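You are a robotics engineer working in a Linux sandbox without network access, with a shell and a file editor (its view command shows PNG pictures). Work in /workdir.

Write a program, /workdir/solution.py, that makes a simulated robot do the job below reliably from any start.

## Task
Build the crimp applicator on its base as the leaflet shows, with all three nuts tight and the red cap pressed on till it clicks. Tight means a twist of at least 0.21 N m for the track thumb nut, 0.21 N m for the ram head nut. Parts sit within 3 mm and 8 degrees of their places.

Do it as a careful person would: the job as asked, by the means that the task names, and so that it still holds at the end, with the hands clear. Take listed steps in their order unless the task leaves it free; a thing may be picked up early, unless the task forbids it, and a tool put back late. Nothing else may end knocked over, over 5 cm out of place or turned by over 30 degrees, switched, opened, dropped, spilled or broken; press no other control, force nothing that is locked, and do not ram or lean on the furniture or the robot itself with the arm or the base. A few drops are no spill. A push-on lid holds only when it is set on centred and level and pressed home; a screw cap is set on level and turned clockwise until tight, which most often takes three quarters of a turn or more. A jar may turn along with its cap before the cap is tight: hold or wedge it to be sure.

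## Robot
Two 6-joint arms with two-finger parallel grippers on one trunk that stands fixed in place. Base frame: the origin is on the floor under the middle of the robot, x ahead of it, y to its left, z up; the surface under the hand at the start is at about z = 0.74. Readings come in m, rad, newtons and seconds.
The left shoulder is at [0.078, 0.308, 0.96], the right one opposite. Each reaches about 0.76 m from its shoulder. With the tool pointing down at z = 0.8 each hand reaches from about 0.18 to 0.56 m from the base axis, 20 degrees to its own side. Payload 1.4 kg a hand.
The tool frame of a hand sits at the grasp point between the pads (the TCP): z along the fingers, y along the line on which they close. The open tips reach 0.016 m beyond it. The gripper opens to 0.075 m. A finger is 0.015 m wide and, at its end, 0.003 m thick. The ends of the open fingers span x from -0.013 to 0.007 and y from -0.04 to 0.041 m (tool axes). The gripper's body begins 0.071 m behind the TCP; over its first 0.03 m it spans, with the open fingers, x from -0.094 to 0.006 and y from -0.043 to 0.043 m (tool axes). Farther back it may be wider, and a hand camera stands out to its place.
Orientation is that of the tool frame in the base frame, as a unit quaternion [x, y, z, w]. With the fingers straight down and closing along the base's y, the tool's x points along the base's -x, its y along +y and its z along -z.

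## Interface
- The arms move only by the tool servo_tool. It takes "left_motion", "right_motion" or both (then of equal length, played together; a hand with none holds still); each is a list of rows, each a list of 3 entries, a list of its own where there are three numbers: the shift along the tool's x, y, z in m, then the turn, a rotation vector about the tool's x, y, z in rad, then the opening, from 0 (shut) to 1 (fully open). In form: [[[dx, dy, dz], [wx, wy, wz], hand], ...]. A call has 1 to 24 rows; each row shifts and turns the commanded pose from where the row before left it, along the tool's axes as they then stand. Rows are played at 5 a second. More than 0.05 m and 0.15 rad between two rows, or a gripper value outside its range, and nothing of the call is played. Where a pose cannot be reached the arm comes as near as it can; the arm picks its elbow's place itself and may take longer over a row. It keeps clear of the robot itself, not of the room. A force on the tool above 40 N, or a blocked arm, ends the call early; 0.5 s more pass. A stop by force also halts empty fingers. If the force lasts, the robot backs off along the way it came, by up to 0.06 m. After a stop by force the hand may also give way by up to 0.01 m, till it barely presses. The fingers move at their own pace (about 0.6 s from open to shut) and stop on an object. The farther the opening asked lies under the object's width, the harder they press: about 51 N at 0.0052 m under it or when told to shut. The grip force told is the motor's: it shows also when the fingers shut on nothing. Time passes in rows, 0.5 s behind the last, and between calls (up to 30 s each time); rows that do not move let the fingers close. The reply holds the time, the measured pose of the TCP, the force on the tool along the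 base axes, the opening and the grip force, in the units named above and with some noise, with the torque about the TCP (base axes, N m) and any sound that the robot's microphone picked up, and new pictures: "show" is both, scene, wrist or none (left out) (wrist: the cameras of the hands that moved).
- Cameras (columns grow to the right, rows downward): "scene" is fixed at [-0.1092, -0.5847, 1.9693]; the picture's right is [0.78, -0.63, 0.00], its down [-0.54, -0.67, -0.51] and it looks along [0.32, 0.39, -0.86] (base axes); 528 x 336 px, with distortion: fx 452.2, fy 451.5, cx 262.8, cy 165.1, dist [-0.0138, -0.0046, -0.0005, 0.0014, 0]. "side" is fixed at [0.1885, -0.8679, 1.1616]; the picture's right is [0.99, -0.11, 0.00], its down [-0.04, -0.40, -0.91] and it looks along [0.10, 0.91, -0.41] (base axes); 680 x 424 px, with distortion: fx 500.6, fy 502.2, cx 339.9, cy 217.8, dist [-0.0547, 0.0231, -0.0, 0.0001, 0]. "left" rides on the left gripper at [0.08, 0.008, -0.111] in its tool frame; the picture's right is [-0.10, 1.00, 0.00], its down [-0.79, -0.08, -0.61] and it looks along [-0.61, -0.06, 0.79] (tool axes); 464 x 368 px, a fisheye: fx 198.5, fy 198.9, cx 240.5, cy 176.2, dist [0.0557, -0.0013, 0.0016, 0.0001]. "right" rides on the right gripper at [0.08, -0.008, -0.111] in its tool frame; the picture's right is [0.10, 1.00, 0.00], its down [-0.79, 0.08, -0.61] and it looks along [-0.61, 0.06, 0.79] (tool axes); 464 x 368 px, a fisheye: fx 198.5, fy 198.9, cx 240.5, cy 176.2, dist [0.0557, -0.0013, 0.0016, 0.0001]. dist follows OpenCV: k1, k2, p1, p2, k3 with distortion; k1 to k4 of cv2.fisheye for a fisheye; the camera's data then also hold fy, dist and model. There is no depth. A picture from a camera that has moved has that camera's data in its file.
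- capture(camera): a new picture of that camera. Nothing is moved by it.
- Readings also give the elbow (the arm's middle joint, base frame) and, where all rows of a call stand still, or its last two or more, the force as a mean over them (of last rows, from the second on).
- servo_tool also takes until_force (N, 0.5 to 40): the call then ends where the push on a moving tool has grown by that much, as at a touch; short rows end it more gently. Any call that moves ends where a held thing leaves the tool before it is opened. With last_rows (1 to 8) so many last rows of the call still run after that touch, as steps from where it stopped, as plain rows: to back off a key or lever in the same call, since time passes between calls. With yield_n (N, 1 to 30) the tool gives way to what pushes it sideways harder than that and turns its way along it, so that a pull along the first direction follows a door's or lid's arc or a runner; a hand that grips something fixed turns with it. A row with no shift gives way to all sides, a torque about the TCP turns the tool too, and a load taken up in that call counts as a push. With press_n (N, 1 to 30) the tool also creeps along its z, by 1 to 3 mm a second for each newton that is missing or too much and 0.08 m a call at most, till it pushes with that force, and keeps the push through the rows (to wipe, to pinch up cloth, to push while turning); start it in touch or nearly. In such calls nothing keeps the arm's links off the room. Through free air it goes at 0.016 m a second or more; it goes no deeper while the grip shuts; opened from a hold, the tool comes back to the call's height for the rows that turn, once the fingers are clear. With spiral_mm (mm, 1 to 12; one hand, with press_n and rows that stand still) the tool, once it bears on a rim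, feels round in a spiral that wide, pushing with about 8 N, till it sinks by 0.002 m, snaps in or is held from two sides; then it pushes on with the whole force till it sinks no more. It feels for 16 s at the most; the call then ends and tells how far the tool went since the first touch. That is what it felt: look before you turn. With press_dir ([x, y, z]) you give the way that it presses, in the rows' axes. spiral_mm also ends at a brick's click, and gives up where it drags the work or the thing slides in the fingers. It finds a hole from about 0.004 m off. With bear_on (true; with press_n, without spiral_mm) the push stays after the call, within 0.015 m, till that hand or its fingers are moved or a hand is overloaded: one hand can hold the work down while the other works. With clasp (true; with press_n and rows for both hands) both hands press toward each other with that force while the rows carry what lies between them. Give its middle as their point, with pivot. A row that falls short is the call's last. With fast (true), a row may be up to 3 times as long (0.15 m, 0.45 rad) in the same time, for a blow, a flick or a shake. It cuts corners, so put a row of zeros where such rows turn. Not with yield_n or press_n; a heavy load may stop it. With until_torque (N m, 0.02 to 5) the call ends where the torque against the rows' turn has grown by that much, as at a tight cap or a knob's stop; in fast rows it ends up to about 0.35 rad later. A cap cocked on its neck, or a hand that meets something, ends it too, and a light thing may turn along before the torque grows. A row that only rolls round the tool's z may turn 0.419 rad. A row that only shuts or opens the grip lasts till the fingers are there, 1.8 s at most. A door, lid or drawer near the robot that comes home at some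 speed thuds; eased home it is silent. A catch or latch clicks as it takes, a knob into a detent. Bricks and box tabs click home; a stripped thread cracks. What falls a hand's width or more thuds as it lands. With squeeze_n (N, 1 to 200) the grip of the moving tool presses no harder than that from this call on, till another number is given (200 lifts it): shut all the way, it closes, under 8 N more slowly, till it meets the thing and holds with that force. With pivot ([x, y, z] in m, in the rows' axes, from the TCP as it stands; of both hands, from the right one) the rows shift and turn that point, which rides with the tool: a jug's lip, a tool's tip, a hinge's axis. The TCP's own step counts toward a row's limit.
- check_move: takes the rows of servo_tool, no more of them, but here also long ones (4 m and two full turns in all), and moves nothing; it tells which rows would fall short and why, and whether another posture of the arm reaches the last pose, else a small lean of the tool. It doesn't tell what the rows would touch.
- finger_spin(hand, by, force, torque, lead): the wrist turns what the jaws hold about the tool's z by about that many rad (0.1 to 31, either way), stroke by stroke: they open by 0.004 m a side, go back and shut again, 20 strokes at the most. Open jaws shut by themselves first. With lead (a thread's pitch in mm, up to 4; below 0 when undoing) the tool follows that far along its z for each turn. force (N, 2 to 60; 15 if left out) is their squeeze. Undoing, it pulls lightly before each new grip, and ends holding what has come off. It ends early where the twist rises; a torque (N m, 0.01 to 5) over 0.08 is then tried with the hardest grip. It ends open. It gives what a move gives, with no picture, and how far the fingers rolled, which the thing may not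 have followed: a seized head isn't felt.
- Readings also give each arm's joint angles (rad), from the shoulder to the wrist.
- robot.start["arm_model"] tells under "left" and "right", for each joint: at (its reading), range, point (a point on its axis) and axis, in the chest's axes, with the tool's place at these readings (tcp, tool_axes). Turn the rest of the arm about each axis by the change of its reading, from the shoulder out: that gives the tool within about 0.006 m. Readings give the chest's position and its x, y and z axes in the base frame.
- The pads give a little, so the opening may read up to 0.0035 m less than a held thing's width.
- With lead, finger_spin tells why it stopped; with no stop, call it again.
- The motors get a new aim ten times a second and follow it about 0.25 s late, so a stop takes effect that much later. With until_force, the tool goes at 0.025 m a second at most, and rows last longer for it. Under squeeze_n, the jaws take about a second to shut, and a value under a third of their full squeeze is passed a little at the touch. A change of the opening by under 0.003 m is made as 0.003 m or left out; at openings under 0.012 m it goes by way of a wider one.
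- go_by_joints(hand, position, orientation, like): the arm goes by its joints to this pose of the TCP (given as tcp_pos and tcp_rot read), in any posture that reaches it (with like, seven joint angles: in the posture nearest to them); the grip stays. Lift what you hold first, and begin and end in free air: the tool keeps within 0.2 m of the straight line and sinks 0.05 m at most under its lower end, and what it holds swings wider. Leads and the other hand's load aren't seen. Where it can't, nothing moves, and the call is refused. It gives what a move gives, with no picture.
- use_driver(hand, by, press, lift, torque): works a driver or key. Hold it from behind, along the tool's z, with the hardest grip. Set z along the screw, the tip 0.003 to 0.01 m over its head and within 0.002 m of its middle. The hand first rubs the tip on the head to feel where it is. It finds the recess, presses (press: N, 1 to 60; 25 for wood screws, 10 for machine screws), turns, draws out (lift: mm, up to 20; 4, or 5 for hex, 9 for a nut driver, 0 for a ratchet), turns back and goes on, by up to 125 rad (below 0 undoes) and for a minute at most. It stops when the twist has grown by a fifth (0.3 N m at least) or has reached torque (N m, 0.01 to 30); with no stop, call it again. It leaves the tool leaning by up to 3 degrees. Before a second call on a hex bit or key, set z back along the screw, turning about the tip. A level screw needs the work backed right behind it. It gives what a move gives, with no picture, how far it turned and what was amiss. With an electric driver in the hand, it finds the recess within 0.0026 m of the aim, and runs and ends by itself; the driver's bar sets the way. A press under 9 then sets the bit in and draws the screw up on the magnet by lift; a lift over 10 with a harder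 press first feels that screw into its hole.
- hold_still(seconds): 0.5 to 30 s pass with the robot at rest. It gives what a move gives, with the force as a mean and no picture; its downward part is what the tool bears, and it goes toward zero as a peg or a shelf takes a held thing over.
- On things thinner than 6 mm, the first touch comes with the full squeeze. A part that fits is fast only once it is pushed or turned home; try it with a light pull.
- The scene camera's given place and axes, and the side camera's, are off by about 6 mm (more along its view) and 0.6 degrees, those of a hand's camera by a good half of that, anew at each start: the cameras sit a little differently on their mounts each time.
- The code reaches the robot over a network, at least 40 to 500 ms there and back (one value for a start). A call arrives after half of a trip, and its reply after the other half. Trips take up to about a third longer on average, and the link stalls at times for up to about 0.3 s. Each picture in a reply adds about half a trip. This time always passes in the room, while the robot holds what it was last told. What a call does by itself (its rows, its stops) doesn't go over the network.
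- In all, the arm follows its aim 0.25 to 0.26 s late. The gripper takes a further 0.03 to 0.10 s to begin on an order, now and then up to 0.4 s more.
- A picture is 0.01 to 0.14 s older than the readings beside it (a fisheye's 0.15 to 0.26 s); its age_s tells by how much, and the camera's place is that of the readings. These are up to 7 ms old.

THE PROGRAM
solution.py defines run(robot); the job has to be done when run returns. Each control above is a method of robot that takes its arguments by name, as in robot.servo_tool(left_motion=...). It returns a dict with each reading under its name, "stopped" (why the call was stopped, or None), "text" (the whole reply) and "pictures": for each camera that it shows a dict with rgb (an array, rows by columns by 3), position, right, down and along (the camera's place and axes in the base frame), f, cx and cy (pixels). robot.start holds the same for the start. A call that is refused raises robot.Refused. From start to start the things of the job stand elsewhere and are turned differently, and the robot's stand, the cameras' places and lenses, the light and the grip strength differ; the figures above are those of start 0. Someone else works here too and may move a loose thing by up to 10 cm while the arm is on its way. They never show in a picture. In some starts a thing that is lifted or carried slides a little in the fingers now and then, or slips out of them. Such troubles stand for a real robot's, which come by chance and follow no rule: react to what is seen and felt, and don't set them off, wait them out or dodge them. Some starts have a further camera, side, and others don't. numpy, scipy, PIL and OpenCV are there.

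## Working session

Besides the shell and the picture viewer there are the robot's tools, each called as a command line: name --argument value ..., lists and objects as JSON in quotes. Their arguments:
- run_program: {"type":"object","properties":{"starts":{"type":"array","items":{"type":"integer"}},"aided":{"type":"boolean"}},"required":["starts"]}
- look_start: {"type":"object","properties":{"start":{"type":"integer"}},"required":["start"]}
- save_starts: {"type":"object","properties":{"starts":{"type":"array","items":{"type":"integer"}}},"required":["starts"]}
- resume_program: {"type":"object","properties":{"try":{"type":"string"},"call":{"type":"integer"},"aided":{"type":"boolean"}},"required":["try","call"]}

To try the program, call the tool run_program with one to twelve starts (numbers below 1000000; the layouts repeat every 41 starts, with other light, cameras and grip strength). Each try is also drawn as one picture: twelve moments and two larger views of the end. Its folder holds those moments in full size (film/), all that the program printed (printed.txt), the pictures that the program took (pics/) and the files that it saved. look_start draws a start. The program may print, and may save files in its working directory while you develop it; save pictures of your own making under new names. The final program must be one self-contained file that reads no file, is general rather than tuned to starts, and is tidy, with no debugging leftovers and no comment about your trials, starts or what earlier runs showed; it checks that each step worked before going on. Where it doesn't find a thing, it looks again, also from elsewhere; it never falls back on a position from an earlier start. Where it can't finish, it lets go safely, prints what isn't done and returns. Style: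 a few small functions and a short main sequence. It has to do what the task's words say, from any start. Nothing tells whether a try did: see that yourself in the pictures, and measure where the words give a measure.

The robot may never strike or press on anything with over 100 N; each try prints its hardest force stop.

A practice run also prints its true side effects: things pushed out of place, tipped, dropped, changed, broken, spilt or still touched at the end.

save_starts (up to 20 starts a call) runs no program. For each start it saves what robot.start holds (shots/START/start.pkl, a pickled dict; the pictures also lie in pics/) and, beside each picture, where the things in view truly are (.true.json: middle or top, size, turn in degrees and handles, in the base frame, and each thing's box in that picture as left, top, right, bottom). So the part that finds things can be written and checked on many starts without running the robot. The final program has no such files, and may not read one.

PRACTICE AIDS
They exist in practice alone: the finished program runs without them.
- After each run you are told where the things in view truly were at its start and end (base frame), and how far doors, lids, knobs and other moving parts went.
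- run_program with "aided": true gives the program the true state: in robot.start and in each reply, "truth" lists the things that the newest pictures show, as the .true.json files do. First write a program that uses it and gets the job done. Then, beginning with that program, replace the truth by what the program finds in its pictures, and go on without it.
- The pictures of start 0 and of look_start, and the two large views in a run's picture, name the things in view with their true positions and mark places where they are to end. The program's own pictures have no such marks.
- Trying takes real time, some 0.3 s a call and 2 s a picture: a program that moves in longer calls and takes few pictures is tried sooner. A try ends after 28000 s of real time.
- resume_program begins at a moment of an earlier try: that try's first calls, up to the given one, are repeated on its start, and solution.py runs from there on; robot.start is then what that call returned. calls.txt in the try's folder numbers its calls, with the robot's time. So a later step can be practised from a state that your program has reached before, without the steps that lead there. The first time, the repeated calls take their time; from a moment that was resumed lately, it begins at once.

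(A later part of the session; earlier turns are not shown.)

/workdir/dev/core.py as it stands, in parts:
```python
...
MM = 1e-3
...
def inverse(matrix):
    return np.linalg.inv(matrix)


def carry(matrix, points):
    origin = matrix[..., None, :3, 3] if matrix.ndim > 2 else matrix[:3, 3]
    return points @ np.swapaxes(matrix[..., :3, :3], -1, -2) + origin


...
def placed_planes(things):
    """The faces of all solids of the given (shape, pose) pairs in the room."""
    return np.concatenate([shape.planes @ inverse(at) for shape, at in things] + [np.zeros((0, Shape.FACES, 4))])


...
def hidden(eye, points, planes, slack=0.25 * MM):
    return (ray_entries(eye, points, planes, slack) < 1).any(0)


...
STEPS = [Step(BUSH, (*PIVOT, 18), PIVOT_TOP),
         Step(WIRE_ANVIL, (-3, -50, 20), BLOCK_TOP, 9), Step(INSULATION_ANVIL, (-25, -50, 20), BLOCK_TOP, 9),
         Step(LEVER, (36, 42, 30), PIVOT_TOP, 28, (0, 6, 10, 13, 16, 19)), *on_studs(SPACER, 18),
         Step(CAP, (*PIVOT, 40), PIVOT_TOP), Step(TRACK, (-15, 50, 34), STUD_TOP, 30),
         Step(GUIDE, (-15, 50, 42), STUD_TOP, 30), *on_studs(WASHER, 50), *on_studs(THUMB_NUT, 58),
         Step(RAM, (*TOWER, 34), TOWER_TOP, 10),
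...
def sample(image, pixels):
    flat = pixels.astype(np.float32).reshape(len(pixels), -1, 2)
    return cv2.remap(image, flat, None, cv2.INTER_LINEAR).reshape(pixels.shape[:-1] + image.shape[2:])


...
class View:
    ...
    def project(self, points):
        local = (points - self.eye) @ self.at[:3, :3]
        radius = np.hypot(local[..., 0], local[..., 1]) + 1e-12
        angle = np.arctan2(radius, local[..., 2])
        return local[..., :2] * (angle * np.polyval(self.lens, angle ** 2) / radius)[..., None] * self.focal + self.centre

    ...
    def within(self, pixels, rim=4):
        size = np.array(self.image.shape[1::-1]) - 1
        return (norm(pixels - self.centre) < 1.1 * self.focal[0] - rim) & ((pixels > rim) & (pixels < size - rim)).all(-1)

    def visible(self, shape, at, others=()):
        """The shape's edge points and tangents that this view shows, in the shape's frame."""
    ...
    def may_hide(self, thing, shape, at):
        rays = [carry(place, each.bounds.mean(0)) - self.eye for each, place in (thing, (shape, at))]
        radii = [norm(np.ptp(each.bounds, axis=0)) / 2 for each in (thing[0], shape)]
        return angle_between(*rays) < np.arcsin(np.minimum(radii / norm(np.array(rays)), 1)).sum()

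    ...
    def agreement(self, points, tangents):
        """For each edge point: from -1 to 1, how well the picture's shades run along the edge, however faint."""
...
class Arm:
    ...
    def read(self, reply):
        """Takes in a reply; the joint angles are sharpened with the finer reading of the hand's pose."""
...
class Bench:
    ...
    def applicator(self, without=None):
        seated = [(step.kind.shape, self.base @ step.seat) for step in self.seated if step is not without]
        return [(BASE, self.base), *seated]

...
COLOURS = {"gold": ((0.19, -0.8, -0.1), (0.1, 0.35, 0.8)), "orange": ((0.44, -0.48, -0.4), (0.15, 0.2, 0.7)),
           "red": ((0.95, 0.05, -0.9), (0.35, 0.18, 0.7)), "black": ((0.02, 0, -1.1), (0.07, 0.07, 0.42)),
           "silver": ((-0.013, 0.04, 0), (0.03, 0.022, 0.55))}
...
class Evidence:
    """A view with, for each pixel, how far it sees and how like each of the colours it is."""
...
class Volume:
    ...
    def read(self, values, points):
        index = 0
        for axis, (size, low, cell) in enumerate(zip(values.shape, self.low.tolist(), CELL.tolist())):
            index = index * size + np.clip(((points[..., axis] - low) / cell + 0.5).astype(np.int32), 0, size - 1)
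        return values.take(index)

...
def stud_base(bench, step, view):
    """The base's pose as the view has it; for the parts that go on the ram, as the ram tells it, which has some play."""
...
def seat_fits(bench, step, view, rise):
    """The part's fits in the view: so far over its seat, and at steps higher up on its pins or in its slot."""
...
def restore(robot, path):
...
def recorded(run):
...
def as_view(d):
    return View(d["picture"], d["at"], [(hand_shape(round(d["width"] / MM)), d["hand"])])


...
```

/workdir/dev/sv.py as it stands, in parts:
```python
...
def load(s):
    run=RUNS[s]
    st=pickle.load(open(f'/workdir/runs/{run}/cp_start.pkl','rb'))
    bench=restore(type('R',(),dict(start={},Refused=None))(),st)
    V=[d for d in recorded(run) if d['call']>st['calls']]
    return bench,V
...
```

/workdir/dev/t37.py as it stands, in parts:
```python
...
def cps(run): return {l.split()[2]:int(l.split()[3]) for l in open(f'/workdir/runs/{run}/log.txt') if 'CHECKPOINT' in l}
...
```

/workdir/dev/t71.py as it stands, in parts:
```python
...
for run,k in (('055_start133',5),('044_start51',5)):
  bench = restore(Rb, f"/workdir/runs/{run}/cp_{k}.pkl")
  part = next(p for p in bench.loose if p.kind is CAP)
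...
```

```bash
cd /workdir && cat src/i_planning.py
```

```text
# ---------------------------------------------------------------- choosing grasps, and where to set a part down between them

TILTS = np.arange(48) * 7.5 * DEG
# Where on the pads a part is pinched: x and the way up from the tip, in mm, and the cost.
PAD_SPOTS = ((0.5, 1.5, 1.6), (0.5, 3.5, 0.5), (0, 6, 0), (3.7, 2, 2.6))
BACK_OFF = np.array([0, 8, 18, 32]) * MM
TAKING_SLACK, LEAVING_SLACK = 10 * MM, 5 * MM
REGRASP_COST, LEAN_COST, SLOP_COST, BLIND_COST = 4.0, 0.7, 1.5, 6.0


@lru_cache(None)
def grasps(kind):
    """The hand's poses on a part, their widths and costs; grasps that differ only in tilt follow each other."""
    hands, widths, costs = [], [], []
    for point, axis, width, own in kind.pinches:
        sides = [0] if len(kind.alike) > 1 and kind is not LEVER else [0, np.pi]
        for side, (x, depth, cost) in itertools.product(sides, PAD_SPOTS):
            frame = pose(np.array(point) * MM) @ turn("z", side + {"x": np.pi / 2, "y": 0}[axis]) @ FINGERS_DOWN
            poses = frame @ turn("y", TILTS) @ shift(-x * MM, 0, depth * MM - FINGER_TIP)
            cuts = clearance(hand_with_camera(round(width) + 8), poses, [(kind.shape, np.eye(4))]) < 2.4 * MM
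            hands.append(poses)
            widths.append(np.full(len(poses), width * MM))
            costs.append(np.where(cuts, np.inf, cost + own))
    return np.vstack(hands), np.concatenate(widths), np.concatenate(costs)


def posture_costs(arm, hands, lift):
    """How awkward it is for the arm to hold its hand like this, and higher by the lift; inf where it can't."""
    room = np.minimum(arm.leeway(hands), arm.room(arm.joints_for(raised(hands, lift))) + 0.02)
    lean = np.arccos(np.clip(-hands[:, 2, 2], -1, 1))
    return np.where(room > 0.04, 0.1 / np.maximum(room, 0.04) + (lean / (35 * DEG)) ** 2 + arm.wariness(hands), np.inf)


def blindness(hands, things):
    """How much the things hide from the camera what is between the fingers, there and a little way back."""
    targets = np.array([(8, y, 2) for y in (-9, 0, 9)] * 2) * MM
    eyes = CAMERA - np.repeat([0, BACK_OFF[-1]], 3)[:, None] * UP
    eyes, targets = (carry(hands, points).reshape(-1, 3) for points in (eyes, targets))
    return hidden(eyes, targets, placed_planes(things)).reshape(-1, 6).mean(1)


def squeeze_costs(hands, width, floor, things, lift):
    """How cramped it is for the hand to come and go there; inf where it does not fit."""
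    shape = hand_with_camera(round(width / MM))
    costs = np.where(clearance(shape, hands, floor[1:], 4 * MM) > 0.7 * MM, 0.0, np.inf)
    beside = np.full(len(hands), 9 * MM)
    for moved in [hands @ shift(z=-way) for way in BACK_OFF] + [raised(hands, lift * share) for share in (0.3, 1)]:
        some = np.flatnonzero(np.isfinite(costs) & (beside > -1.5 * MM))
        beside[some] = np.minimum(beside[some], clearance(shape, moved[some], things, 9 * MM))
    costs = np.where(beside > -1.5 * MM, costs + ((9 * MM - beside) / (4 * MM)) ** 2.5, np.inf)
    costs[np.isfinite(costs)] += BLIND_COST * blindness(hands[np.isfinite(costs)], things)
    return costs


def above(level, kind, at, slack):
    """For each grasp and each of the part's like poses: whether the hand points down and stays over the level."""
    holds, widths, own = grasps(kind)
    hands = at @ kind.alike @ holds[:, None]
    fine = np.isfinite(own)[:, None] & (hands[..., 2, 2] < -0.2)
    for width in np.unique(widths):
        some = fine & (widths == width)[:, None]
        heights = hands[some][:, 2, :3] @ hand_with_camera(round((width + slack) / MM)).vertices.T
        fine[some] = heights.min(1) + hands[some][:, 2, 3] > level + 0.7 * MM
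    return fine


class Station:
    """A pose of a part, and what it costs each arm to hold it there by each grasp in each of its like poses."""

    def __init__(self, bench, kind, at, things, slack, lift, fine=None):
        self.bench, self.kind, self.at, self.things, self.slack, self.lift = bench, kind, at, things, slack, lift
        self.rows = np.argwhere(above(TABLE_Z, kind, at, slack) if fine is None else fine)
        self.hands = at @ kind.alike[self.rows[:, 1]] @ grasps(kind)[0][self.rows[:, 0]]
        self.postures = np.array([posture_costs(arm, self.hands, lift) for arm in bench.arms])
        self.squeezes, self.checked = np.zeros(len(self.rows)), np.zeros(len(grasps(kind)[0]), bool)
        self.update()

    def update(self):
        self.costs = np.full((2, len(self.checked), len(self.kind.alike)), np.inf, np.float32)
        self.costs[:, self.rows[:, 0], self.rows[:, 1]] = self.postures + self.squeezes
        self.least = self.costs.min(2)

    def check(self, grasp):
        """Adds what the things round about cost to this grasp and its neighbours in tilt. Tells if that was news."""
        if self.checked[grasp]:
            return False
        family = np.arange(len(self.checked)) // 12 == grasp // 12
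        some = family[self.rows[:, 0]] & np.isfinite(self.postures).any(0)
        width = grasps(self.kind)[1][grasp] + self.slack
        self.squeezes[some] = squeeze_costs(self.hands[some], width, self.bench.floor(), self.things, self.lift)
        self.checked |= family
        self.update()
        return True

    def best(self):
        """The least cost of holding the part here, with the arm and the grasp that have it."""
        while True:
            costs = self.least + grasps(self.kind)[2]
            arm, grasp = np.unravel_index(costs.argmin(), costs.shape)
            if np.isinf(costs.min()) or not self.check(grasp):
                return costs.min(), arm, grasp

    def hand(self, arm, grasp):
        return self.at @ self.kind.alike[self.costs[arm, grasp].argmin()] @ grasps(self.kind)[0][grasp]


def free_spots(bench, part):
    """Level places with room round them: the best in the middle, on the left and on the right."""
    front = bench.first_base[0, 3] - 0.21
    spots = np.array([(x, y, TABLE_Z) for x in np.arange(front + 0.05, 0.5, 0.015) for y in np.arange(-0.42, 0.43, 0.015)])
    size = norm(np.ptp(part.shape.bounds, axis=0)) / 2
    level = np.ones(len(spots), bool)
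    for board, at in bench.floor()[1:]:
        outside = (np.abs(carry(inverse(at), spots)[:, :2]) - board.bounds[1, :2]).max(1)
        spots[outside < 0, 2] += BOARD_TOP * MM
        level &= np.abs(outside) > size + 12 * MM
    probes = np.vstack([carry(at, shape.probes) for shape, at in bench.things(part)[1:]])
    room = cKDTree(probes[probes[:, 2] < TABLE_Z + 0.08, :2]).query(spots[:, :2])[0] - size
    spots, room = spots[level & (room > 12 * MM)], room[level & (room > 12 * MM)]
    wishes = [(0.33, 0.0), (0.38, 0.23), (0.38, -0.23), (0.46, 0.33), (0.46, -0.33)]
    best = {(0.4 * norm(spots[:, :2] - wish) - np.minimum(room, 0.06)).argmin() for wish in wishes if len(spots)}
    return spots[sorted(best)]


def stopovers(bench, part):
    """The poses in which the part may be set down."""
    kind, things, stations = part.kind, bench.things(part), []
    for rest in kind.rests:
        level = abs(rest[2, 2]) > 0.9
        if kind.is_round and not level and part.at[2, 2] > 0.7:
            continue
        yaws = ROUND[:1] if kind.is_round and level else ROUND[:12] if level and kind.alike is HALVES else ROUND
        fine = above(0, kind, kind.resting(np.zeros(3), rest), TAKING_SLACK)
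        for spot, yaw in itertools.product(free_spots(bench, part), yaws):
            stations.append(Station(bench, kind, kind.resting(spot, yaw @ rest), things, TAKING_SLACK, 30 * MM, fine))
    return stations


@dataclass
class Move:
    """An arm takes a part by the hold and brings it to its seat with a spin, or else to a stopover."""
    arm: Arm
    hold: np.ndarray
    width: float
    slack: float
    spin: np.ndarray = None
    stopover: np.ndarray = None


def cheapest_chain(stations, own, direct):
    """The cheapest legs from the first station to the second, and their cost.

    A leg is (from, to, arm, grasp on taking, grasp on leaving). The two grasps differ where the part is let go
    of while it leans a little, to settle by itself.
    """
    least, slop = np.array([station.least for station in stations]), stations[0].kind.slop
    numbers, slops = np.arange(len(own)), np.arange(-slop, slop + 1)
    neighbours = numbers - numbers % len(TILTS) + (numbers + slops[:, None]) % len(TILTS)
    leavings = least[..., neighbours] + SLOP_COST * np.abs(slops)[:, None] + REGRASP_COST
    leavings[1] = np.where(slops[:, None] == 0, least[1][:, None], np.inf)
    to_go, legs, best_leavings = np.full(len(stations), np.inf), {}, leavings.min(2)
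    to_go[1] = 0
    for first in [False] * 3 * (len(stations) > 2) + [True]:
        arrivals = best_leavings + to_go[:, None, None]
        arrivals[:1 + (first and not direct)] = np.inf
        totals = least + arrivals.min(0) + own
        for start in np.flatnonzero((totals.min((1, 2)) < to_go - 1e-6) & ((np.arange(len(stations)) == 0) == first)):
            arm, grasp = divmod(totals[start].argmin(), len(own))
            end = arrivals[:, arm, grasp].argmin()
            legs[start] = start, end, arm, grasp, neighbours[leavings[end, arm, :, grasp].argmin(), grasp]
            to_go[start] = totals[start, arm, grasp]
    chain = [legs[0]] if 0 in legs else []
    while chain and chain[-1][1] != 1:
        chain.append(legs[chain[-1][1]])
    return chain, to_go[0]


def first_station(bench, part, things, slack=TAKING_SLACK):
    """The station where the part lies. One that leans too much for the fingers is taken as if it leaned less."""
    middle, twist, options = pose(part.centre), gap(levelled(bench, part.kind, part.at), part.at)[3:], []
    for share in (0,) if part.level else (0, 0.3, 0.6, 0.9):
        at = nudged(middle, share * np.r_[0, 0, 1.5 * MM, twist]) @ inverse(middle) @ part.at
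        station = Station(bench, part.kind, at, things, slack, bench.lift(part))
        options.append((station.best()[0] + 12 * share, share, station))
    return min(options, key=lambda option: option[0])[1:]


def checked_chain(bench, part, stations, own, direct):
    """The cheapest chain whose grasps have room; stopovers are added to the stations when they may pay."""
    while True:
        chain, cost = cheapest_chain(stations, own, direct)
        if any([stations[start].check(taking) | stations[end].check(leaving) for start, end, _, taking, leaving in chain]):
            continue
        if len(stations) > 2 or cost < REGRASP_COST + 3 or not (more := stopovers(bench, part)):
            return chain, cost
        stations += more


def best_move(bench, part, step, whim, slack):
    """The first move of the best way to get the part to its place, or None; the more whim, the likelier another way."""
    kind, things = part.kind, bench.things(part)
    _, widths, own = grasps(kind)
    own = own + whim * np.repeat(bench.dice.uniform(size=len(own) // 4), 4)
    part.at = kind.squared(part.at @ kind.alike[(part.at @ kind.alike)[:, 2, 2].round(3).argmax()])
    share, first = first_station(bench, part, things, slack)
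    if np.isinf(first.best()[0]):
        return None
    stations, seat, best = [first, None], raised(bench.base @ step.seat, 2 * MM), (np.inf, None)
    for angle, lean in zip(step.leans, step.leanings):
        if best[0] > angle * LEAN_COST + 3:
            stations[1] = Station(bench, kind, seat @ lean, things, LEAVING_SLACK, step.descent)
            chain, cost = checked_chain(bench, part, stations, own, not share)
            if cost + angle * LEAN_COST < best[0]:
                note("plan", kind.name, "share %.1f lean %d" % (share, angle), "%.1f" % cost, [(bench.arms[a].side, g // 192, g // 48 % 4, (g % 48 * 7.5 + 180) % 360 - 180, h - g, stations[e].at[:3, 3].round(2).tolist(), stations[e].at[2, :3].round(1).tolist()) for _, e, a, g, h in np.array(chain).tolist()])
                _, end, arm, taking, leaving = chain[0]
                hold = inverse(part.at) @ first.hand(arm, taking)
                move = Move(bench.arms[arm], hold, widths[taking], max(slack, LEAVING_SLACK))
                there = stations[end].hand(arm, leaving) @ inverse(hold)
                if end == 1:
                    move.spin = inverse(seat) @ there
                else:
                    move.stopover = raised(there, kind.lowest(stations[end].at) - kind.lowest(there))
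                best = cost + angle * LEAN_COST, move
    return best[1]


def plan(bench, part, step, whim=0):
    """The best move; for a part that is hemmed in, with the fingers barely open or even brushing what is beside it."""
    for slack in (TAKING_SLACK, LEAVING_SLACK, 1 * MM):
        if move := best_move(bench, part, step, whim, slack):
            return move
    raise Trouble(f"no grasp takes the {part.kind.name} to its place")


def handiest(bench, arm, poses, slack, lift):
    """The number of the pose to which the arm can best bring the part as it holds it, or None."""
    hands = poses @ inverse(arm.load.in_hand)
    costs = posture_costs(arm, hands, lift)
    costs[carry(hands, hand_with_camera(round((arm.width + slack) / MM)).vertices)[..., 2].min(1) < TABLE_Z - MM] = np.inf
    some = np.argsort(costs)[:min(np.isfinite(costs).sum(), 60)]
    costs = costs[some] + squeeze_costs(hands[some], arm.width + slack, bench.floor()[:1], bench.things(), lift)
    return some[costs.argmin()] if np.isfinite(costs).any() else None
```

```bash
cd /workdir && cat src/d_vision.py; awk '/^STEP 14/,/^STEP 15/' runs/065_start221/log.txt | cut -c1-170 | head -70; grep -n "STEP 14" runs/065_start221/log.txt | head
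```

```text
# ---------------------------------------------------------------- pictures and edge fitting

VIEW_ERROR = spread(0.3, 0.1)
PIXEL_ERROR = 0.6
MEDIUM, WIDE = (4, 3, 3, 2, 2, 1.5, 1.5, 1.5), (7, 6, 5, 4, 3, 3, 2, 2, 1.5, 1.5, 1.5)


def sample(image, pixels):
    flat = pixels.astype(np.float32).reshape(len(pixels), -1, 2)
    return cv2.remap(image, flat, None, cv2.INTER_LINEAR).reshape(pixels.shape[:-1] + image.shape[2:])


def camera_pose(picture):
    u, _, v = np.linalg.svd(np.array([picture["right"], picture["down"], picture["along"]], float).T)
    return pose(picture["position"], u @ v)


class View:
    """A fisheye picture, the camera's pose, and the things that ride in front of it."""

    def __init__(self, picture, at, riders=()):
        self.image = cv2.GaussianBlur(picture["rgb"].astype(np.float32), (0, 0), 0.6)
        self.focal, self.centre = np.array([picture["f"], picture["fy"]]), np.array([picture["cx"], picture["cy"]])
        self.lens = np.r_[np.ravel(picture["dist"])[::-1], 1]
        self.at, self.riders = at, list(riders)

    @property
    def eye(self):
        return self.at[:3, 3]

    def moved(self, at, riders=()):
        view = copy.copy(self)
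        view.at, view.riders = at, list(riders)
        return view

    def project(self, points):
        local = (points - self.eye) @ self.at[:3, :3]
        radius = np.hypot(local[..., 0], local[..., 1]) + 1e-12
        angle = np.arctan2(radius, local[..., 2])
        return local[..., :2] * (angle * np.polyval(self.lens, angle ** 2) / radius)[..., None] * self.focal + self.centre

    def rays(self, pixels):
        offsets, angles = (pixels - self.centre) / self.focal, np.linspace(0, 1.6, 200)
        angle = np.interp(norm(offsets), angles * np.polyval(self.lens, angles ** 2), angles)[..., None]
        return np.concatenate([unit(offsets) * np.sin(angle), np.cos(angle)], -1) @ self.at[:3, :3].T

    def depths(self, things):
        """For each pixel, how far it is to the nearest of the things or riders; 0 outside the picture."""
        pixels = np.dstack(np.meshgrid(*[np.arange(0.5, size, 2) for size in self.image.shape[1::-1]]))
        rays, depths = self.rays(pixels), self.within(pixels) * np.float32(1)
        for shape, at in [*things, *self.riders]:
            for planes, corners in zip(shape.planes @ inverse(at), shape.corners):
                ways = unit(carry(at, corners) - self.eye)
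                middle = unit(ways.mean(0))
                some = rays @ middle > (ways @ middle).min() - 0.02
                entries = ray_entries(self.eye, self.eye + rays[some], planes[None], -1.5 * MM)[0]
                depths[some] = np.minimum(depths[some], entries)
        return cv2.erode(cv2.resize(depths, None, fx=2, fy=2, interpolation=cv2.INTER_NEAREST), np.ones((3, 3)))

    def within(self, pixels, rim=4):
        size = np.array(self.image.shape[1::-1]) - 1
        return (norm(pixels - self.centre) < 1.1 * self.focal[0] - rim) & ((pixels > rim) & (pixels < size - rim)).all(-1)

    def visible(self, shape, at, others=()):
        """The shape's edge points and tangents that this view shows, in the shape's frame."""
        points, tangents = shape.outline(carry(inverse(at), self.eye))
        placed = carry(at, points)
        shown = self.within(self.project(placed))
        shown &= np.abs(np.sum(tangents @ at[:3, :3].T * unit(placed - self.eye), 1)) < 0.95
        shown[shown] = ~hidden(self.eye, placed[shown], placed_planes([(shape, at)]))
        others = [thing for thing in others if self.may_hide(thing, shape, at)]
        riders = [thing for thing in self.riders if thing[0] is not shape]
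        for things, slack in ((others, 0.25 * MM), (riders, -0.4 * MM)):
            shown[shown] = ~hidden(self.eye, placed[shown], placed_planes(things), slack)
        return points[shown], tangents[shown]

    def may_hide(self, thing, shape, at):
        rays = [carry(place, each.bounds.mean(0)) - self.eye for each, place in (thing, (shape, at))]
        radii = [norm(np.ptp(each.bounds, axis=0)) / 2 for each in (thing[0], shape)]
        return angle_between(*rays) < np.arcsin(np.minimum(radii / norm(np.array(rays)), 1)).sum()

    def edge_frames(self, points, tangents):
        pixels = self.project(points)
        along = unit(self.project(points + 1e-4 * tangents) - pixels)
        return pixels, along, np.c_[-along[:, 1], along[:, 0]]

    def match(self, points, tangents, reach):
        """For each edge point: its pixel, normal, the way to the picture's edge along it, and a weight."""
        pixels, along, normals = self.edge_frames(points, tangents)
        offsets = np.arange(-np.ceil(2 * reach) - 2, np.ceil(2 * reach) + 2.1) / 2
        grid = (pixels[:, None, None] + offsets[:, None, None] * normals[:, None, None]
                + np.array([-1.0, 0, 1])[:, None] * along[:, None, None])
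        profile = sample(self.image, grid).mean(2)
        slope, offsets = norm(profile[:, 2:] - profile[:, :-2]) / np.sqrt(3), offsets[1:-1]
        inner = slope[:, 1:-1]
        merit = ((inner >= slope[:, 2:]) & (inner > slope[:, :-2])) * np.minimum(inner, 12 + 0.2 * inner)
        merit = merit * np.exp(-0.5 * (offsets[1:-1] / (0.7 * reach)) ** 2)
        rows, best = np.arange(len(points)), merit.argmax(1) + 1
        before, peak, after = slope[rows, best - 1], slope[rows, best], slope[rows, best + 1]
        found = merit.max(1) > 0
        ways = found * (offsets[best] + 0.25 * (before - after) / np.minimum(before - 2 * peak + after, -1e-6))
        return pixels, normals, ways, found * peak ** 2 / (peak ** 2 + 36) / (1 + (ways / (0.25 * reach)) ** 2)

    def agreement(self, points, tangents):
        """For each edge point: from -1 to 1, how well the picture's shades run along the edge, however faint."""
        pixels, along, normals = self.edge_frames(points, tangents)
        steps = np.array([-1.0, 0, 1])[:, None]
        grid = pixels[:, None, None] + steps[:, None] * normals[:, None, None] + steps * along[:, None, None]
        patch = sample(self.image, grid)
        across, lengthwise = (norm(np.diff(side[:, ::2], axis=1).mean((1, 2))) for side in (patch, patch.swapaxes(1, 2)))
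        slope = np.hypot(across, lengthwise) + 1e-6
        return (across ** 2 - lengthwise ** 2) / (slope * (slope + 3.5))

    def pull(self, points, tangents, origin, reach):
        """The normal equations for nudging edge points onto the picture's edges, and their weights."""
        pixels, normals, ways, weights = self.match(points, tangents, reach)
        moved = self.project(points + 1e-5 * np.eye(3)[:, None]) - pixels
        rates = np.sum(moved * normals, -1).T / 1e-5
        rates = np.c_[rates, np.cross(points - origin, rates)]
        weighted = rates.T * weights / PIXEL_ERROR ** 2
        return weighted @ rates, weighted @ ways, weights

    @cached_property
    def gradient(self):
        grey = cv2.GaussianBlur(self.image, (0, 0), 1.0).mean(2)
        return np.dstack([cv2.Sobel(grey, -1, 1, 0), cv2.Sobel(grey, -1, 0, 1)]) / 8

    def alignment(self, points, tangents, steps):
        """For each step across the picture: how well the edge points, moved by it, lie along the picture's edges."""
        pixels, along, normals = self.edge_frames(points, tangents)
        slopes = sample(self.gradient, pixels[:, None] + steps)
        across, lengthwise = (np.abs(slopes @ way[:, :, None].astype(np.float32))[..., 0] for way in (normals, along))
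        return ((across - lengthwise) / (np.hypot(across, lengthwise) + 3)).mean(0)

    def slid(self, shape, at, radius, others=(), twists=(-2, 0, 2)):
        """The pose, slid and turned across the picture to where its edges agree best."""
        points, tangents = self.visible(shape, at, others)
        if len(points) < 10:
            return at
        points, tangents = points[::1 + len(points) // 250], tangents[::1 + len(points) // 250]
        centre = carry(at, points.mean(0))
        steps = np.stack(np.meshgrid(*[np.arange(-radius, radius + 1.0)] * 2), -1).reshape(-1, 2)
        rates = (self.project(centre + 1e-4 * np.eye(3)) - self.project(centre)).T / 1e-4
        choices = []
        for twist in twists:
            turned = nudged(pose(centre), np.r_[0, 0, 0, unit(centre - self.eye) * twist * DEG]) @ pose(-centre) @ at
            scores = self.alignment(carry(turned, points), tangents @ turned[:3, :3].T, steps)
            choices.append((scores.max(), pose(np.linalg.pinv(rates) @ steps[scores.argmax()]) @ turned))
        return max(choices, key=lambda choice: choice[0])[1]


@dataclass
class Fit:
    at: np.ndarray
    information: np.ndarray
    support: float   # how sharply the pictures show the edges in their places, from 0 to 1
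    likeness: float  # how well the edges run as those of the pictures do, up to 1
    count: int

    @property
    def merit(self):
        return self.support + self.likeness


def fit(shape, guess, views, doubt, others=(), reaches=MEDIUM, start=None, view_error=VIEW_ERROR):
    """The pose that puts the shape's edges on those of the pictures; each camera may be a little off."""
    prior = np.diag(doubt ** -2.0) if doubt.ndim == 1 else doubt
    at = guess if start is None else start
    seen_at, edges = [at] * len(views), [None] * len(views)
    for number, reach in enumerate(reaches):
        total, pull, parts, weights = np.zeros((6, 6)), prior @ gap(guess, at), {}, [np.zeros(0)]
        for i, view in enumerate(views):
            if number % 3 == 0:
                edges[i] = view.visible(shape, seen_at[i], others)
            points, tangents = edges[i]
            if len(points) > 3:
                stiffness, force, weight = view.pull(carry(seen_at[i], points), tangents @ seen_at[i][:3, :3].T,
                                                     seen_at[i][:3, 3], reach)
                steps = swayed(at, view.at, view_error)
                error = steps @ steps.T
                give, apart = inverse(np.eye(6) + stiffness @ error), gap(seen_at[i], at)
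                total += give @ stiffness
                pull += give @ (force + stiffness @ apart)
                parts[i] = error @ give, stiffness, force + stiffness @ apart
                weights.append(weight)
        step = np.linalg.solve(total + prior, pull)
        at = nudged(at, step)
        seen_at = [nudged(at, parts[i][0] @ (parts[i][2] - parts[i][1] @ step)) if i in parts else at
                   for i in range(len(views))]
    weights = np.concatenate(weights)
    likeness = sum(views[i].agreement(carry(seen_at[i], edges[i][0]), edges[i][1] @ seen_at[i][:3, :3].T).sum()
                   for i in parts)
    return Fit(at, total, *np.array([weights.sum(), likeness]) / max(len(weights), 1), len(weights))


def best_fit(shape, guess, views, steps, others, tries=6, view_error=VIEW_ERROR):
    """The best of several fits that start round about the guess, which may be off by the given steps."""
    prior, starts = inverse(steps @ steps.T), np.random.default_rng(0).normal(size=(tries, 6)) @ steps.T
    starts[0] = 0
    fits = [fit(shape, guess, views, prior, others, MEDIUM, nudged(guess, start), view_error) for start in starts]
    return max(fits, key=lambda found: found.support - 0.004 * gap(found.at, guess) @ prior @ gap(found.at, guess))
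375:1018 STEP 14 wire crimper attempt 0
```

```bash
cd /workdir && sed -n '375,410p' runs/065_start221/log.txt | cut -c1-190; cat dev/t80.py; cat dev/t86.py | head -40; cat dev/t37.py
```

```text
1018 STEP 14 wire crimper attempt 0
1028   choices 6 [(1.58, 0.52, 0.73, 'L', 0), (1.58, 0.52, 0.73, 'L', 0), (1.58, 0.52, 0.73, 'L', 0), (1.53, 0.52, 0.73, 'L', 0)]
1028   examined wire crimper 0.52 like 0.73 147 moved 1.6 True 
1029 plan wire crimper share 0.0 lean 0 2.3 [('right', 0, 1, 7.5, 0, [0.48, -0.13, 0.8], [0.0, 0.0, 1.0])]
1034   hover 0.73 like 0.81 54 [-0.51 -1.7  -0.35  0.03  0.02  0.04]
1035    reach [-0.67 -0.14  0.14 -0.34  0.06  0.05] [ 2.6 -0.3  0.2]
1036   shut [-0.63 -0.1   0.75 -0.29  0.12  0.06] width 9.2 of 10.0
1037   held 0.58 like 0.69 38 [-0.3  -0.2  -0.14  0.17 -0.48 -0.19]
1039   lifted [ 0.27  0.8  56.56 -0.06 -0.09  0.06] [ 0.1  1.  -1. ] w 8.9
1046   base 0.44 317 [ 0.31  1.4   0.23  0.14 -0.08 -0.07]
1046   ram 0.45 141 [-0.02 -0.08  0.12  0.01  0.08  0.42]
1046   slid? 0.41/0.42 0.62/0.78 [-22.91   0.07   0.78  -0.02 -19.86  -0.28]
1046   held 0.62 like 0.78 18 [-22.91   0.07   0.78  -0.02 -19.86  -0.28]
1048   base 0.53 222 [ 0.43 -0.29  0.69 -0.05 -0.06 -0.17]
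1048   ram 0.62 92 [ 0.01 -0.1   0.14  0.37  0.15 -0.03]
1048   held 0.61 like 0.78 18 [-0.16  0.26  0.02 -0.06 -0.13 -0.03]
1050   peck aim [0.01 0.04 0.08] got [-3.11 -3.56 -0.19] h -10.9 F [1.  0.4 2.4]
1056   lower [-4.88 10.31  0.64] h 2.6 F [-0.6  2.2  2.8]
1060   lower [-5.15 11.96  1.27] h -6.6 F [-0.9  3.7  2.8]
1063   base 0.49 192 [ 0.85 -0.62  0.26 -0.18 -0.1  -0.07]
1063   ram 0.57 72 [ 0.1  -0.05  0.21  0.11  0.43  2.05]
1063   seat 30 [ 0.2   0.03  0.09 -0.43  0.9   0.09] like 0.48 [0.53 0.45 0.44 0.43 0.43 0.43 0.44 0.44 0.44 0.44 0.42 0.41 0.42 0.4  0.41 0.39 0.39 0.36 0.39]
1063 CHECKPOINT 14 609
1063 STEP 15 insulation crimper attempt 0
1071   choices 12 [(1.47, 0.51, 0.7, 'L', 0), (1.47, 0.51, 0.7, 'L', 0), (1.47, 0.51, 0.7, 'L', 0), (1.39, 0.51, 0.7, 'L', 0)]
1071   examined insulation crimper 0.51 like 0.70 145 moved 0.3 True 
1071 plan insulation crimper share 0.0 lean 0 2.6 [('right', 1, 1, -7.5, 0, [0.46, -0.13, 0.8], [0.0, 0.0, 1.0])]
1075   hover 0.48 like 0.60 71 [ 0.33  0.89  0.2  -0.02 -0.03 -0.8 ]
1076    reach [ 0.87 -0.59  0.84 -0.17  0.27  0.03] [-1.2  0.1  0.8]
1077   shut [ 0.86 -0.54  0.76 -0.15  0.27  0.02] width 25.2 of 26.0
1078   held 0.42 like 0.55 36 [ 0.25  0.05 -0.08  0.03  0.32 -0.13]
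1080   lifted [ 0.44 -0.73 56.6   0.05 -0.04 -0.05] [-1.7  0.4 -1.3] w 25.2
1084   base 0.46 331 [ 0.42 -0.63  0.1  -0.07 -0.32 -0.05]
1084   ram 0.73 70 [ 0.21 -0.09  0.05  0.09  0.53  1.92]
1084   held 0.42 like 0.54 75 [ 0.98  0.21 -0.22 -0.22  0.68  0.26]
1087   base 0.44 378 [ 0.69 -1.3   0.04 -0.02 -0.33 -0.09]
from t37 import *
run=sys.argv[1]; c=cps(run); a,b=sys.argv[2:4]
ds=[d for d in recorded(run) if c[a]<d['call']<=c[b]][-int(sys.argv[4]):]
print([(d['call'],d['side'],d['load'] and d['load'][0]) for d in ds])
save('/workdir/v/a.png',tiles([cv2.resize(d['picture']['rgb'][:260,80:400],None,fx=1.5,fy=1.5,interpolation=cv2.INTER_CUBIC) for d in ds],3))
"""From the logs: adopted slides, where the last lowering ended, and the seat checks."""
import glob,re,collections,numpy as np
vec=lambda s:np.array(s.split(),float)
low=collections.defaultdict(list); seats=collections.defaultdict(list); slides=[]
for p in sorted(glob.glob('/workdir/runs/0[56]*_start*/log.txt')):
    run=p.split('/')[3]; L=open(p).read().split('\n'); name=None
    for i,l in enumerate(L):
        if m:=re.search(r'STEP \d+ (.*) attempt',l): name=m[1]; last=None; seat=None
        if 'slid?' in l and l[l.index('['):]==L[i+1][L[i+1].find('['):]:
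            g=vec(l[l.index('[')+1:-1]); n=int(L[i+1].split()[5])
            if abs(g[4])>8: slides.append((n,run,name,l.split()[2:4],g[[0,2,4]].round()))
        if m:=re.search(r'lower \[(.*?)\] h (\S+)',l): last=(*vec(m[1]),float(m[2]))
        if m:=re.search(r'seat (\d+) \[.*?\] like (\S+) \[(.*?)\]',l): seat=(int(m[1]),float(m[2]),vec(m[3])[0])
        if 'CHECKPOINT' in l and name:
            if last: low[name].append(last)
            if seat: seats[name].append(seat)
for n in low:
    a=np.array(low[n]); s=np.array(seats[n]); r=np.sort(np.hypot(a[:,0],a[:,1]))
    print('%-19s'%n,len(a),'aside',r[[len(r)//2,-3,-2,-1]].round(1),'h',np.sort(a[:,3])[[0,1,2]],'count',np.sort(s[:,0])[[0,3,len(s)//2]],'like',np.sort(s[:,1])[[0,3,len(s)//2]])
for s in sorted(slides,key=lambda s:s[0])[:12]: print(*s)
print(len(slides))
import sys; sys.path.insert(0,'/workdir/dev')
import core
from core import *
class Rb: start=pickle.load(open('/workdir/shots/37/start.pkl','rb')); Refused=Exception
def cps(run): return {l.split()[2]:int(l.split()[3]) for l in open(f'/workdir/runs/{run}/log.txt') if 'CHECKPOINT' in l}
def after(run,k,n):
    c=cps(run)[str(k)]; return [d for d in recorded(run) if d['call']>c][:n]
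if __name__=='__main__':
    run='045_start26'; bench=restore(Rb,f'runs/{run}/cp_18.pkl'); part=bench.loose[0]
    R=after(run,18,17); views=[as_view(d) for d in R[:2]]
    t=time.time(); f,level=recognise(bench,part,views); print(time.time()-t,f.support,f.likeness,level,carry(inverse(bench.base),part.kind.centre(f.at)))
    ims=[closeup(v,part.kind.centre(f.at),0.03,[(part.shape,f.at)],300) for v in views]
    locate(bench,[as_view(d) for d in R[3:]],[part],0.34); note_parts(bench)
    part.at,part.level=f.at,level
    try: plan(bench,part,STEPS[19])
    except Trouble as e: print(e)
    save('v/a.png',np.hstack(ims))
    for run,k in (('045_start30',2),('045_start33',1)):
        bench=restore(Rb,f'runs/{run}/cp_{k}.pkl'); step=STEPS[k+1]; part=[p for p in bench.loose if p.kind is step.kind][0]
        views=[as_view(d) for d in after(run,k,2)]
        f,level=recognise(bench,part,views); part.at,part.level=f.at,level
        t=time.time(); plan(bench,part,step); print(time.time()-t)
```

```bash
cd /workdir && export OMP_NUM_THREADS=1 && python dev/t80.py 065_start221 13 14 6 && cat dev/main.py | head -120
```

```text
[(586, 'right', None), (590, 'right', None), (594, 'right', 'wire crimper'), (599, 'right', 'wire crimper'), (601, 'right', 'wire crimper'), (609, 'right', None)]


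def run(robot):
    robot = Counted(robot)
    pickle.dump(robot.start.get("truth"), open("truth.pkl", "wb"))
    arms = [Arm(robot, "left"), Arm(robot, "right")]
    bench = Bench(arms, calibrate(arms))
    checkpoint("start", bench)
    work(bench)


def work(bench, last=20):
    try:
        for number, step in enumerate(STEPS[:last]):
            if step not in bench.seated:
                carry_out(bench, step)
                checkpoint(str(number), bench)
        print("done")
    except Trouble as trouble:
        print("NOT DONE", trouble)
    leave(bench)
    note("END")
```

View /workdir/v/a.png

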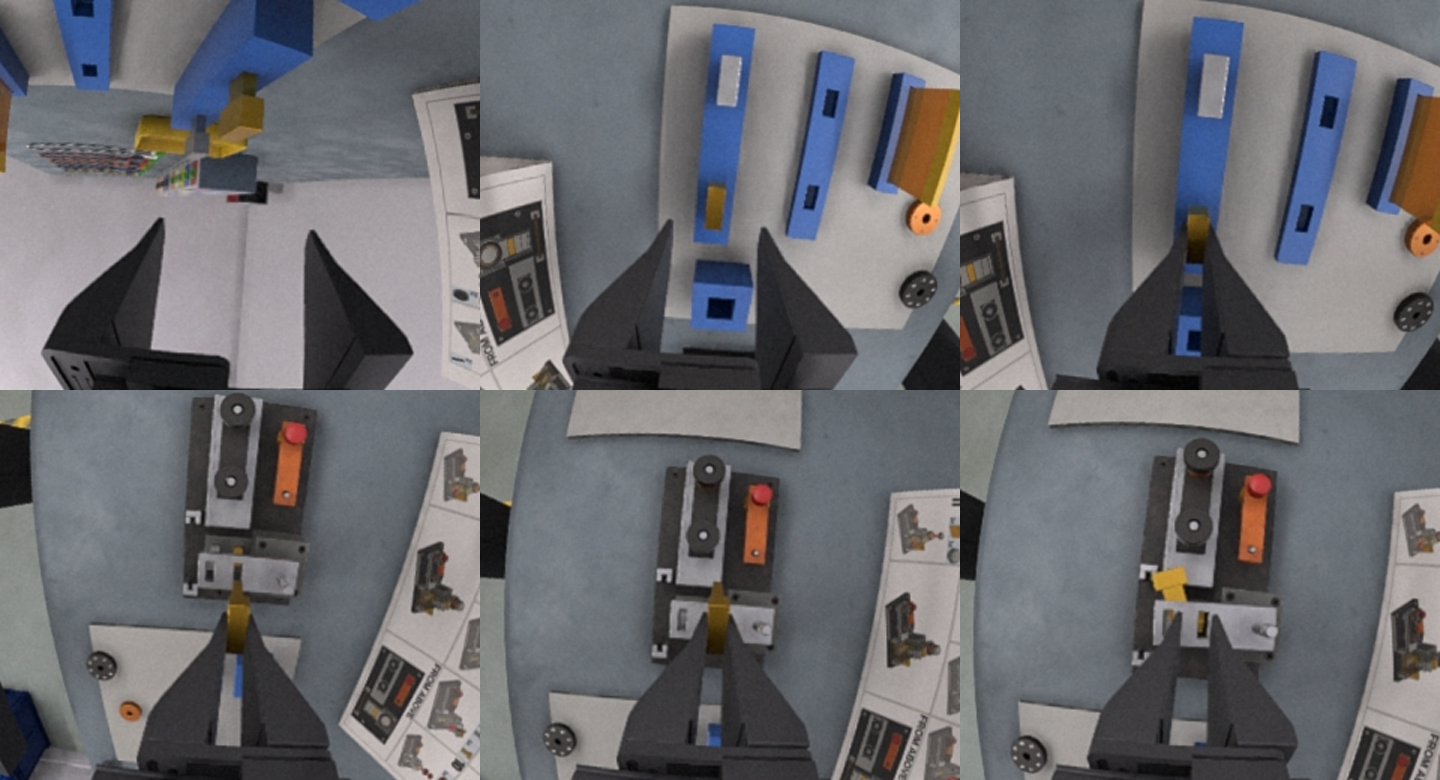

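```bash
cd /workdir && export OMP_NUM_THREADS=1 && cat > dev/t87.py <<'EOF'
"""Seat check figures for parts that are there, and for parts that are not yet there."""
from t37 import *
import glob, multiprocessing as mp
core.note=lambda *a:None; core.show=lambda *a,**k:None
def colour_share(bench,view,step,at,others):
    ev=Evidence(bench,view,[])
    shape=step.kind.shape
    pts=carry(at,shape.filling)
    px=view.project(pts)
    ok=view.within(px)&~hidden(view.eye,pts,placed_planes(others+view.riders),-1*MM)
    if ok.sum()<5: return -1,0
    c=sample(ev.colours,px[None])[0][ok][:,list(COLOURS).index(shape.colours[0])]/255
    return c.mean(),ok.sum()
def one(run):
    out=[]; c=cps(run); R={d['call']:d for d in recorded(run)}
    for k in range(20):
        if str(k) not in c or c[str(k)] not in R: continue
        view=as_view(R[c[str(k)]])
        for j in range(k,min(k+3,20)):
            bench=restore(Rb,f'/workdir/runs/{run}/cp_{k}.pkl'); step=STEPS[j]
            if j>k:
                if any(s.place[:2]==step.place[:2] for s in STEPS[k+1:j]): continue
                bench.seated.append(step)
            try: row=seat_fits(bench,step,view,0)
            except Surprise: continue
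            f=row[0]; highs=max(e.support*(e.count>15) for e in row[1:])
            base=stud_base(bench,step,view)
            others=[(s,base@inverse(bench.base)@a) for s,a in bench.applicator(step)]
            out.append((run,j,j-k,f.count,f.support,f.likeness,highs,*colour_share(bench,view,step,f.at,others)))
    return out
if __name__=='__main__':
    runs=[p.split('/')[-1] for p in sorted(glob.glob('/workdir/runs/06[15]_start*'))]
    with mp.Pool(2) as p: res=sum(p.map(one,runs),[])
    pickle.dump(res,open('/workdir/dev/t87.pkl','wb')); print(len(res))
EOF
cd dev && time python t87.py
```

```text
1100
real	2m13.712s
user	4m4.637s
sys	0m2.487s
```

```bash
cd /workdir/dev && cat > t88.py <<'EOF'
from t37 import *
res=pickle.load(open('/workdir/dev/t87.pkl','rb'))
q=lambda a:np.percentile(a,[0,10,50,90,100]).round(2) if len(a) else None
for j,s in enumerate(STEPS):
    P=np.array([r[3:] for r in res if r[1]==j and r[2]==0 and not (r[0].endswith('221') and j==14)]); N=np.array([r[3:] for r in res if r[1]==j and r[2]>0 and r[3]>15]).reshape(-1,6)
    ok=(N[:,1]>np.maximum(0.25,N[:,3]-0.08))&(N[:,2]>0.35)
    print('%-18s'%s.kind.name[:18],'P n',q(P[:,0])[[0,2]],'like',q(P[:,2])[[0,1,2]],'col',q(P[:,4])[[0,1,2]],'| N',len(N),'pass',ok.sum(),'like',q(N[:,2])[[2,3,4]] if len(N) else '','col',q(N[:,4])[[2,3,4]] if len(N) else '')
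print([r for r in res if r[0].endswith('221') and r[1]==14])
EOF
python t88.py
```

```text
pivot bush         P n [56. 79.] like [0.62 0.68 0.77] col [0.24 0.35 0.54] | N 0 pass 0 like  col 
wire anvil         P n [35. 51.] like [0.49 0.52 0.6 ] col [0.18 0.21 0.26] | N 12 pass 0 like [-0.02  0.05  0.07] col [0. 0. 0.]
insulation anvil   P n [36. 49.] like [0.36 0.48 0.61] col [0.   0.22 0.69] | N 30 pass 0 like [-0.    0.06  0.08] col [0.   0.05 0.23]
feed lever         P n [73.  99.5] like [0.72 0.74 0.8 ] col [0.29 0.31 0.49] | N 38 pass 0 like [-0.06  0.02  0.11] col [0.   0.01 0.03]
track spacer       P n [51. 68.] like [0.55 0.6  0.69] col [0.24 0.3  0.41] | N 39 pass 1 like [-0.05  0.17  0.68] col [0.   0.15 0.42]
track spacer       P n [48. 68.] like [0.5  0.58 0.71] col [0.12 0.13 0.33] | N 40 pass 0 like [0.03 0.11 0.33] col [0.   0.01 0.05]
red cap            P n [43.  54.5] like [0.57 0.63 0.71] col [0.43 0.55 0.66] | N 40 pass 0 like [0.17 0.48 0.55] col [0. 0. 0.]
feed track         P n [71. 93.] like [0.53 0.71 0.79] col [0.58 0.65 0.81] | N 40 pass 0 like [0.11 0.19 0.23] col [0.08 0.13 0.25]
strip guide        P n [65.  75.5] like [0.58 0.62 0.71] col [0.7  0.87 0.92] | N 20 pass 0 like [0.1  0.16 0.29] col [0.04 0.06 0.1 ]
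drag washer        P n [60. 66.] like [0.66 0.73 0.78] col [0.59 0.67 0.75] | N 40 pass 0 like [0.34 0.49 0.52] col [0. 0. 0.]
drag washer        P n [61.  65.5] like [0.68 0.73 0.77] col [0.59 0.64 0.78] | N 38 pass 3 like [0.42 0.54 0.58] col [0.   0.   0.03]
thumb nut          P n [88. 89.] like [0.52 0.55 0.65] col [0.36 0.57 0.82] | N 38 pass 3 like [0.29 0.54 0.57] col [0.08 0.16 0.21]
thumb nut          P n [88. 89.] like [0.37 0.45 0.59] col [0.34 0.56 0.84] | N 40 pass 0 like [0.2  0.48 0.54] col [0.1  0.17 0.29]
ram                P n [118. 166.] like [0.56 0.62 0.77] col [0.4  0.54 0.7 ] | N 39 pass 0 like [-0.01  0.07  0.22] col [0.02 0.11 0.4 ]
wire crimper       P n [51. 83.] like [0.58 0.59 0.7 ] col [0.33 0.41 0.6 ] | N 40 pass 6 like [0.04 0.41 0.55] col [0.   0.03 0.07]
insulation crimper P n [47. 95.] like [0.44 0.57 0.67] col [0.25 0.29 0.49] | N 40 pass 16 like [0.35 0.55 0.68] col [0.41 0.52 0.67]
wire dial          P n [ 64. 102.] like [0.43 0.55 0.73] col [0.19 0.26 0.46] | N 40 pass 0 like [0.02 0.16 0.35] col [0.01 0.09 0.27]
insulation dial    P n [84. 88.] like [0.6  0.62 0.77] col [0.31 0.53 0.73] | N 20 pass 0 like [-0.02  0.06  0.19] col [0. 0. 0.]
guard              P n [60. 88.] like [0.53 0.74 0.84] col [0.18 0.5  0.68] | N 40 pass 0 like [0.05 0.22 0.35] col [0.   0.   0.05]
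head nut           P n [ 86. 107.] like [0.56 0.57 0.66] col [0.35 0.49 0.66] | N 40 pass 0 like [-0.03  0.42  0.62] col [0.05 0.13 0.35]
[('065_start221', 14, 2, 87, np.float64(0.06521743123268559), np.float64(-0.13428030342891298), np.float64(0.15710474891869597), np.float64(0.05872549019607842), np.int64(80)), ('065_start221', 14, 1, 78, np.float64(0.10334256361351479), np.float64(0.05974851510463617), np.float64(0.10112569901997248), np.float64(0.0008714596949891067), np.int64(63)), ('065_start221', 14, 0, 30, np.float64(0.5313213455609108), np.float64(0.47777922948201496), np.float64(0.4542848783423976), np.float64(0.08424611223799866), np.int64(29))]
```

```bash
cd /workdir && export OMP_NUM_THREADS=1 && python - <<'EOF'
s=open('dev/t87.py').read()
s=s.replace("def one(run):",'''def showing_through(view,shape,at,others):
    scores=[np.zeros(0)]
    for thing in others:
        other,there=thing
        if not view.may_hide(thing,shape,at): continue
        points,tangents=view.visible(other,there,[each for each in others if each is not thing])
        points,tangents=carry(there,points),tangents@there[:3,:3].T
        behind=hidden(view.eye,points,placed_planes([(shape,at)]),1.0*MM)
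        if behind.any(): scores.append(view.agreement(points[behind],tangents[behind]))
    scores=np.concatenate(scores)
    return scores.sum()/max(len(scores),1),len(scores)
def one(run):''').replace("*colour_share(bench,view,step,f.at,others))","*colour_share(bench,view,step,f.at,others),*showing_through(view,step.kind.shape,f.at,others))")
open('dev/t87.py','w').write(s)
EOF
cd dev && time python t87.py && cat > t88.py <<'EOF'
from t37 import *
res=pickle.load(open('/workdir/dev/t87.pkl','rb'))
q=lambda a:np.percentile(a,[0,10,50,90,100]).round(2) if len(a) else None
for j,s in enumerate(STEPS):
    P=np.array([r[3:] for r in res if r[1]==j and r[2]==0 and not (r[0].endswith('221') and j==14)]); N=np.array([r[3:] for r in res if r[1]==j and r[2]>0 and r[3]>15]).reshape(-1,8)
    ok=(N[:,1]>np.maximum(0.25,N[:,3]-0.08))&(N[:,2]>0.35)
    print('%-18s'%s.kind.name[:18],'P thr',q(P[:,6])[[2,3,4]],'n',q(P[:,7])[[0,2]],'| N',len(N),'pass',ok.sum(),'thr',q(N[:,6])[[0,1,2]] if len(N) else '','passing',N[ok][:,6].round(2),N[ok][:,7])
print([r for r in res if r[0].endswith('221') and r[1]==14 and r[2]==0])
EOF
python t88.py; sed -n '/^def hidden/,/^$/p' ../src/a_geometry.py
```

```text
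1100
pivot bush         P thr [-0.22 -0.03  0.14] n [16. 18.] | N 0 pass 0 thr  passing [] []
wire anvil         P thr [0.26 0.37 0.5 ] n [14.  14.5] | N 12 pass 0 thr [0.59 0.65 0.73] passing [] []
insulation anvil   P thr [0.57 0.87 0.92] n [4. 5.] | N 30 pass 0 thr [0.42 0.71 0.82] passing [] []
feed lever         P thr [-0.    0.13  0.28] n [61.  94.5] | N 38 pass 0 thr [0.24 0.34 0.41] passing [] []
track spacer       P thr [-0.05  0.07  0.23] n [ 7.  22.5] | N 39 pass 1 thr [-0.57  0.    0.44] passing [-0.01] [1.]
track spacer       P thr [-0.06  0.23  0.56] n [ 6. 21.] | N 40 pass 0 thr [0.01 0.17 0.42] passing [] []
red cap            P thr [0.08 0.16 0.2 ] n [23. 30.] | N 40 pass 0 thr [0.   0.17 0.61] passing [] []
feed track         P thr [0.01 0.08 0.18] n [108. 147.] | N 40 pass 0 thr [0.43 0.48 0.61] passing [] []
strip guide        P thr [0.05 0.44 0.54] n [17. 27.] | N 20 pass 0 thr [-0.3  -0.1   0.18] passing [] []
drag washer        P thr [0.31 0.6  0.74] n [ 9. 18.] | N 40 pass 0 thr [-0.32  0.12  0.39] passing [] []
drag washer        P thr [0.36 0.7  0.78] n [ 9.  17.5] | N 38 pass 3 thr [-0.11  0.    0.18] passing [0.25 0.02 0.06] [18. 18.  9.]
thumb nut          P thr [0.09 0.25 0.32] n [59.  72.5] | N 38 pass 3 thr [0.23 0.5  0.7 ] passing [0.78 0.8  0.76] [68. 69. 67.]
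thumb nut          P thr [0.09 0.16 0.39] n [52.  59.5] | N 40 pass 0 thr [0.36 0.5  0.67] passing [] []
ram                P thr [0.16 0.59 0.74] n [15. 54.] | N 39 pass 0 thr [0.55 0.66 0.74] passing [] []
wire crimper       P thr [0.12 0.37 0.43] n [14. 19.] | N 40 pass 6 thr [0.   0.04 0.76] passing [0.96 0.96 0.93 0.96 0.95 0.94] [14. 14. 14. 14. 14. 12.]
insulation crimper P thr [0.11 0.28 0.46] n [29. 51.] | N 40 pass 16 thr [0.   0.51 0.65] passing [0.64 0.73 0.76 0.75 0.57 0.73 0.63 0.62 0.76 0.7  0.66 0.63 0.73 0.73 0.69 0.62] [45. 42. 70. 45. 68. 44. 62. 74. 44. 75. 72. 48. 64. 26. 54. 72.]
wire dial          P thr [-0.03  0.16  0.19] n [ 4. 41.] | N 40 pass 0 thr [0.11 0.52 0.76] passing [] []
insulation dial    P thr [0.23 0.49 0.78] n [ 8. 20.] | N 20 pass 0 thr [0.25 0.29 0.44] passing [] []
guard              P thr [-0.11  0.13  0.22] n [11. 16.] | N 40 pass 0 thr [0.28 0.45 0.6 ] passing [] []
head nut           P thr [-0.1  -0.02  0.09] n [22.  54.5] | N 40 pass 0 thr [0.13 0.31 0.55] passing [] []
[('065_start221', 14, 0, 30, np.float64(0.5313213455609108), np.float64(0.47777922948201496), np.float64(0.4542848783423976), np.float64(0.08424611223799866), np.int64(29), np.float64(0.8775629202524821), 12)]
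def hidden(eye, points, planes, slack=0.25 * MM):
    return (ray_entries(eye, points, planes, slack) < 1).any(0)

real	2m39.124s
user	4m55.237s
sys	0m2.525s
```

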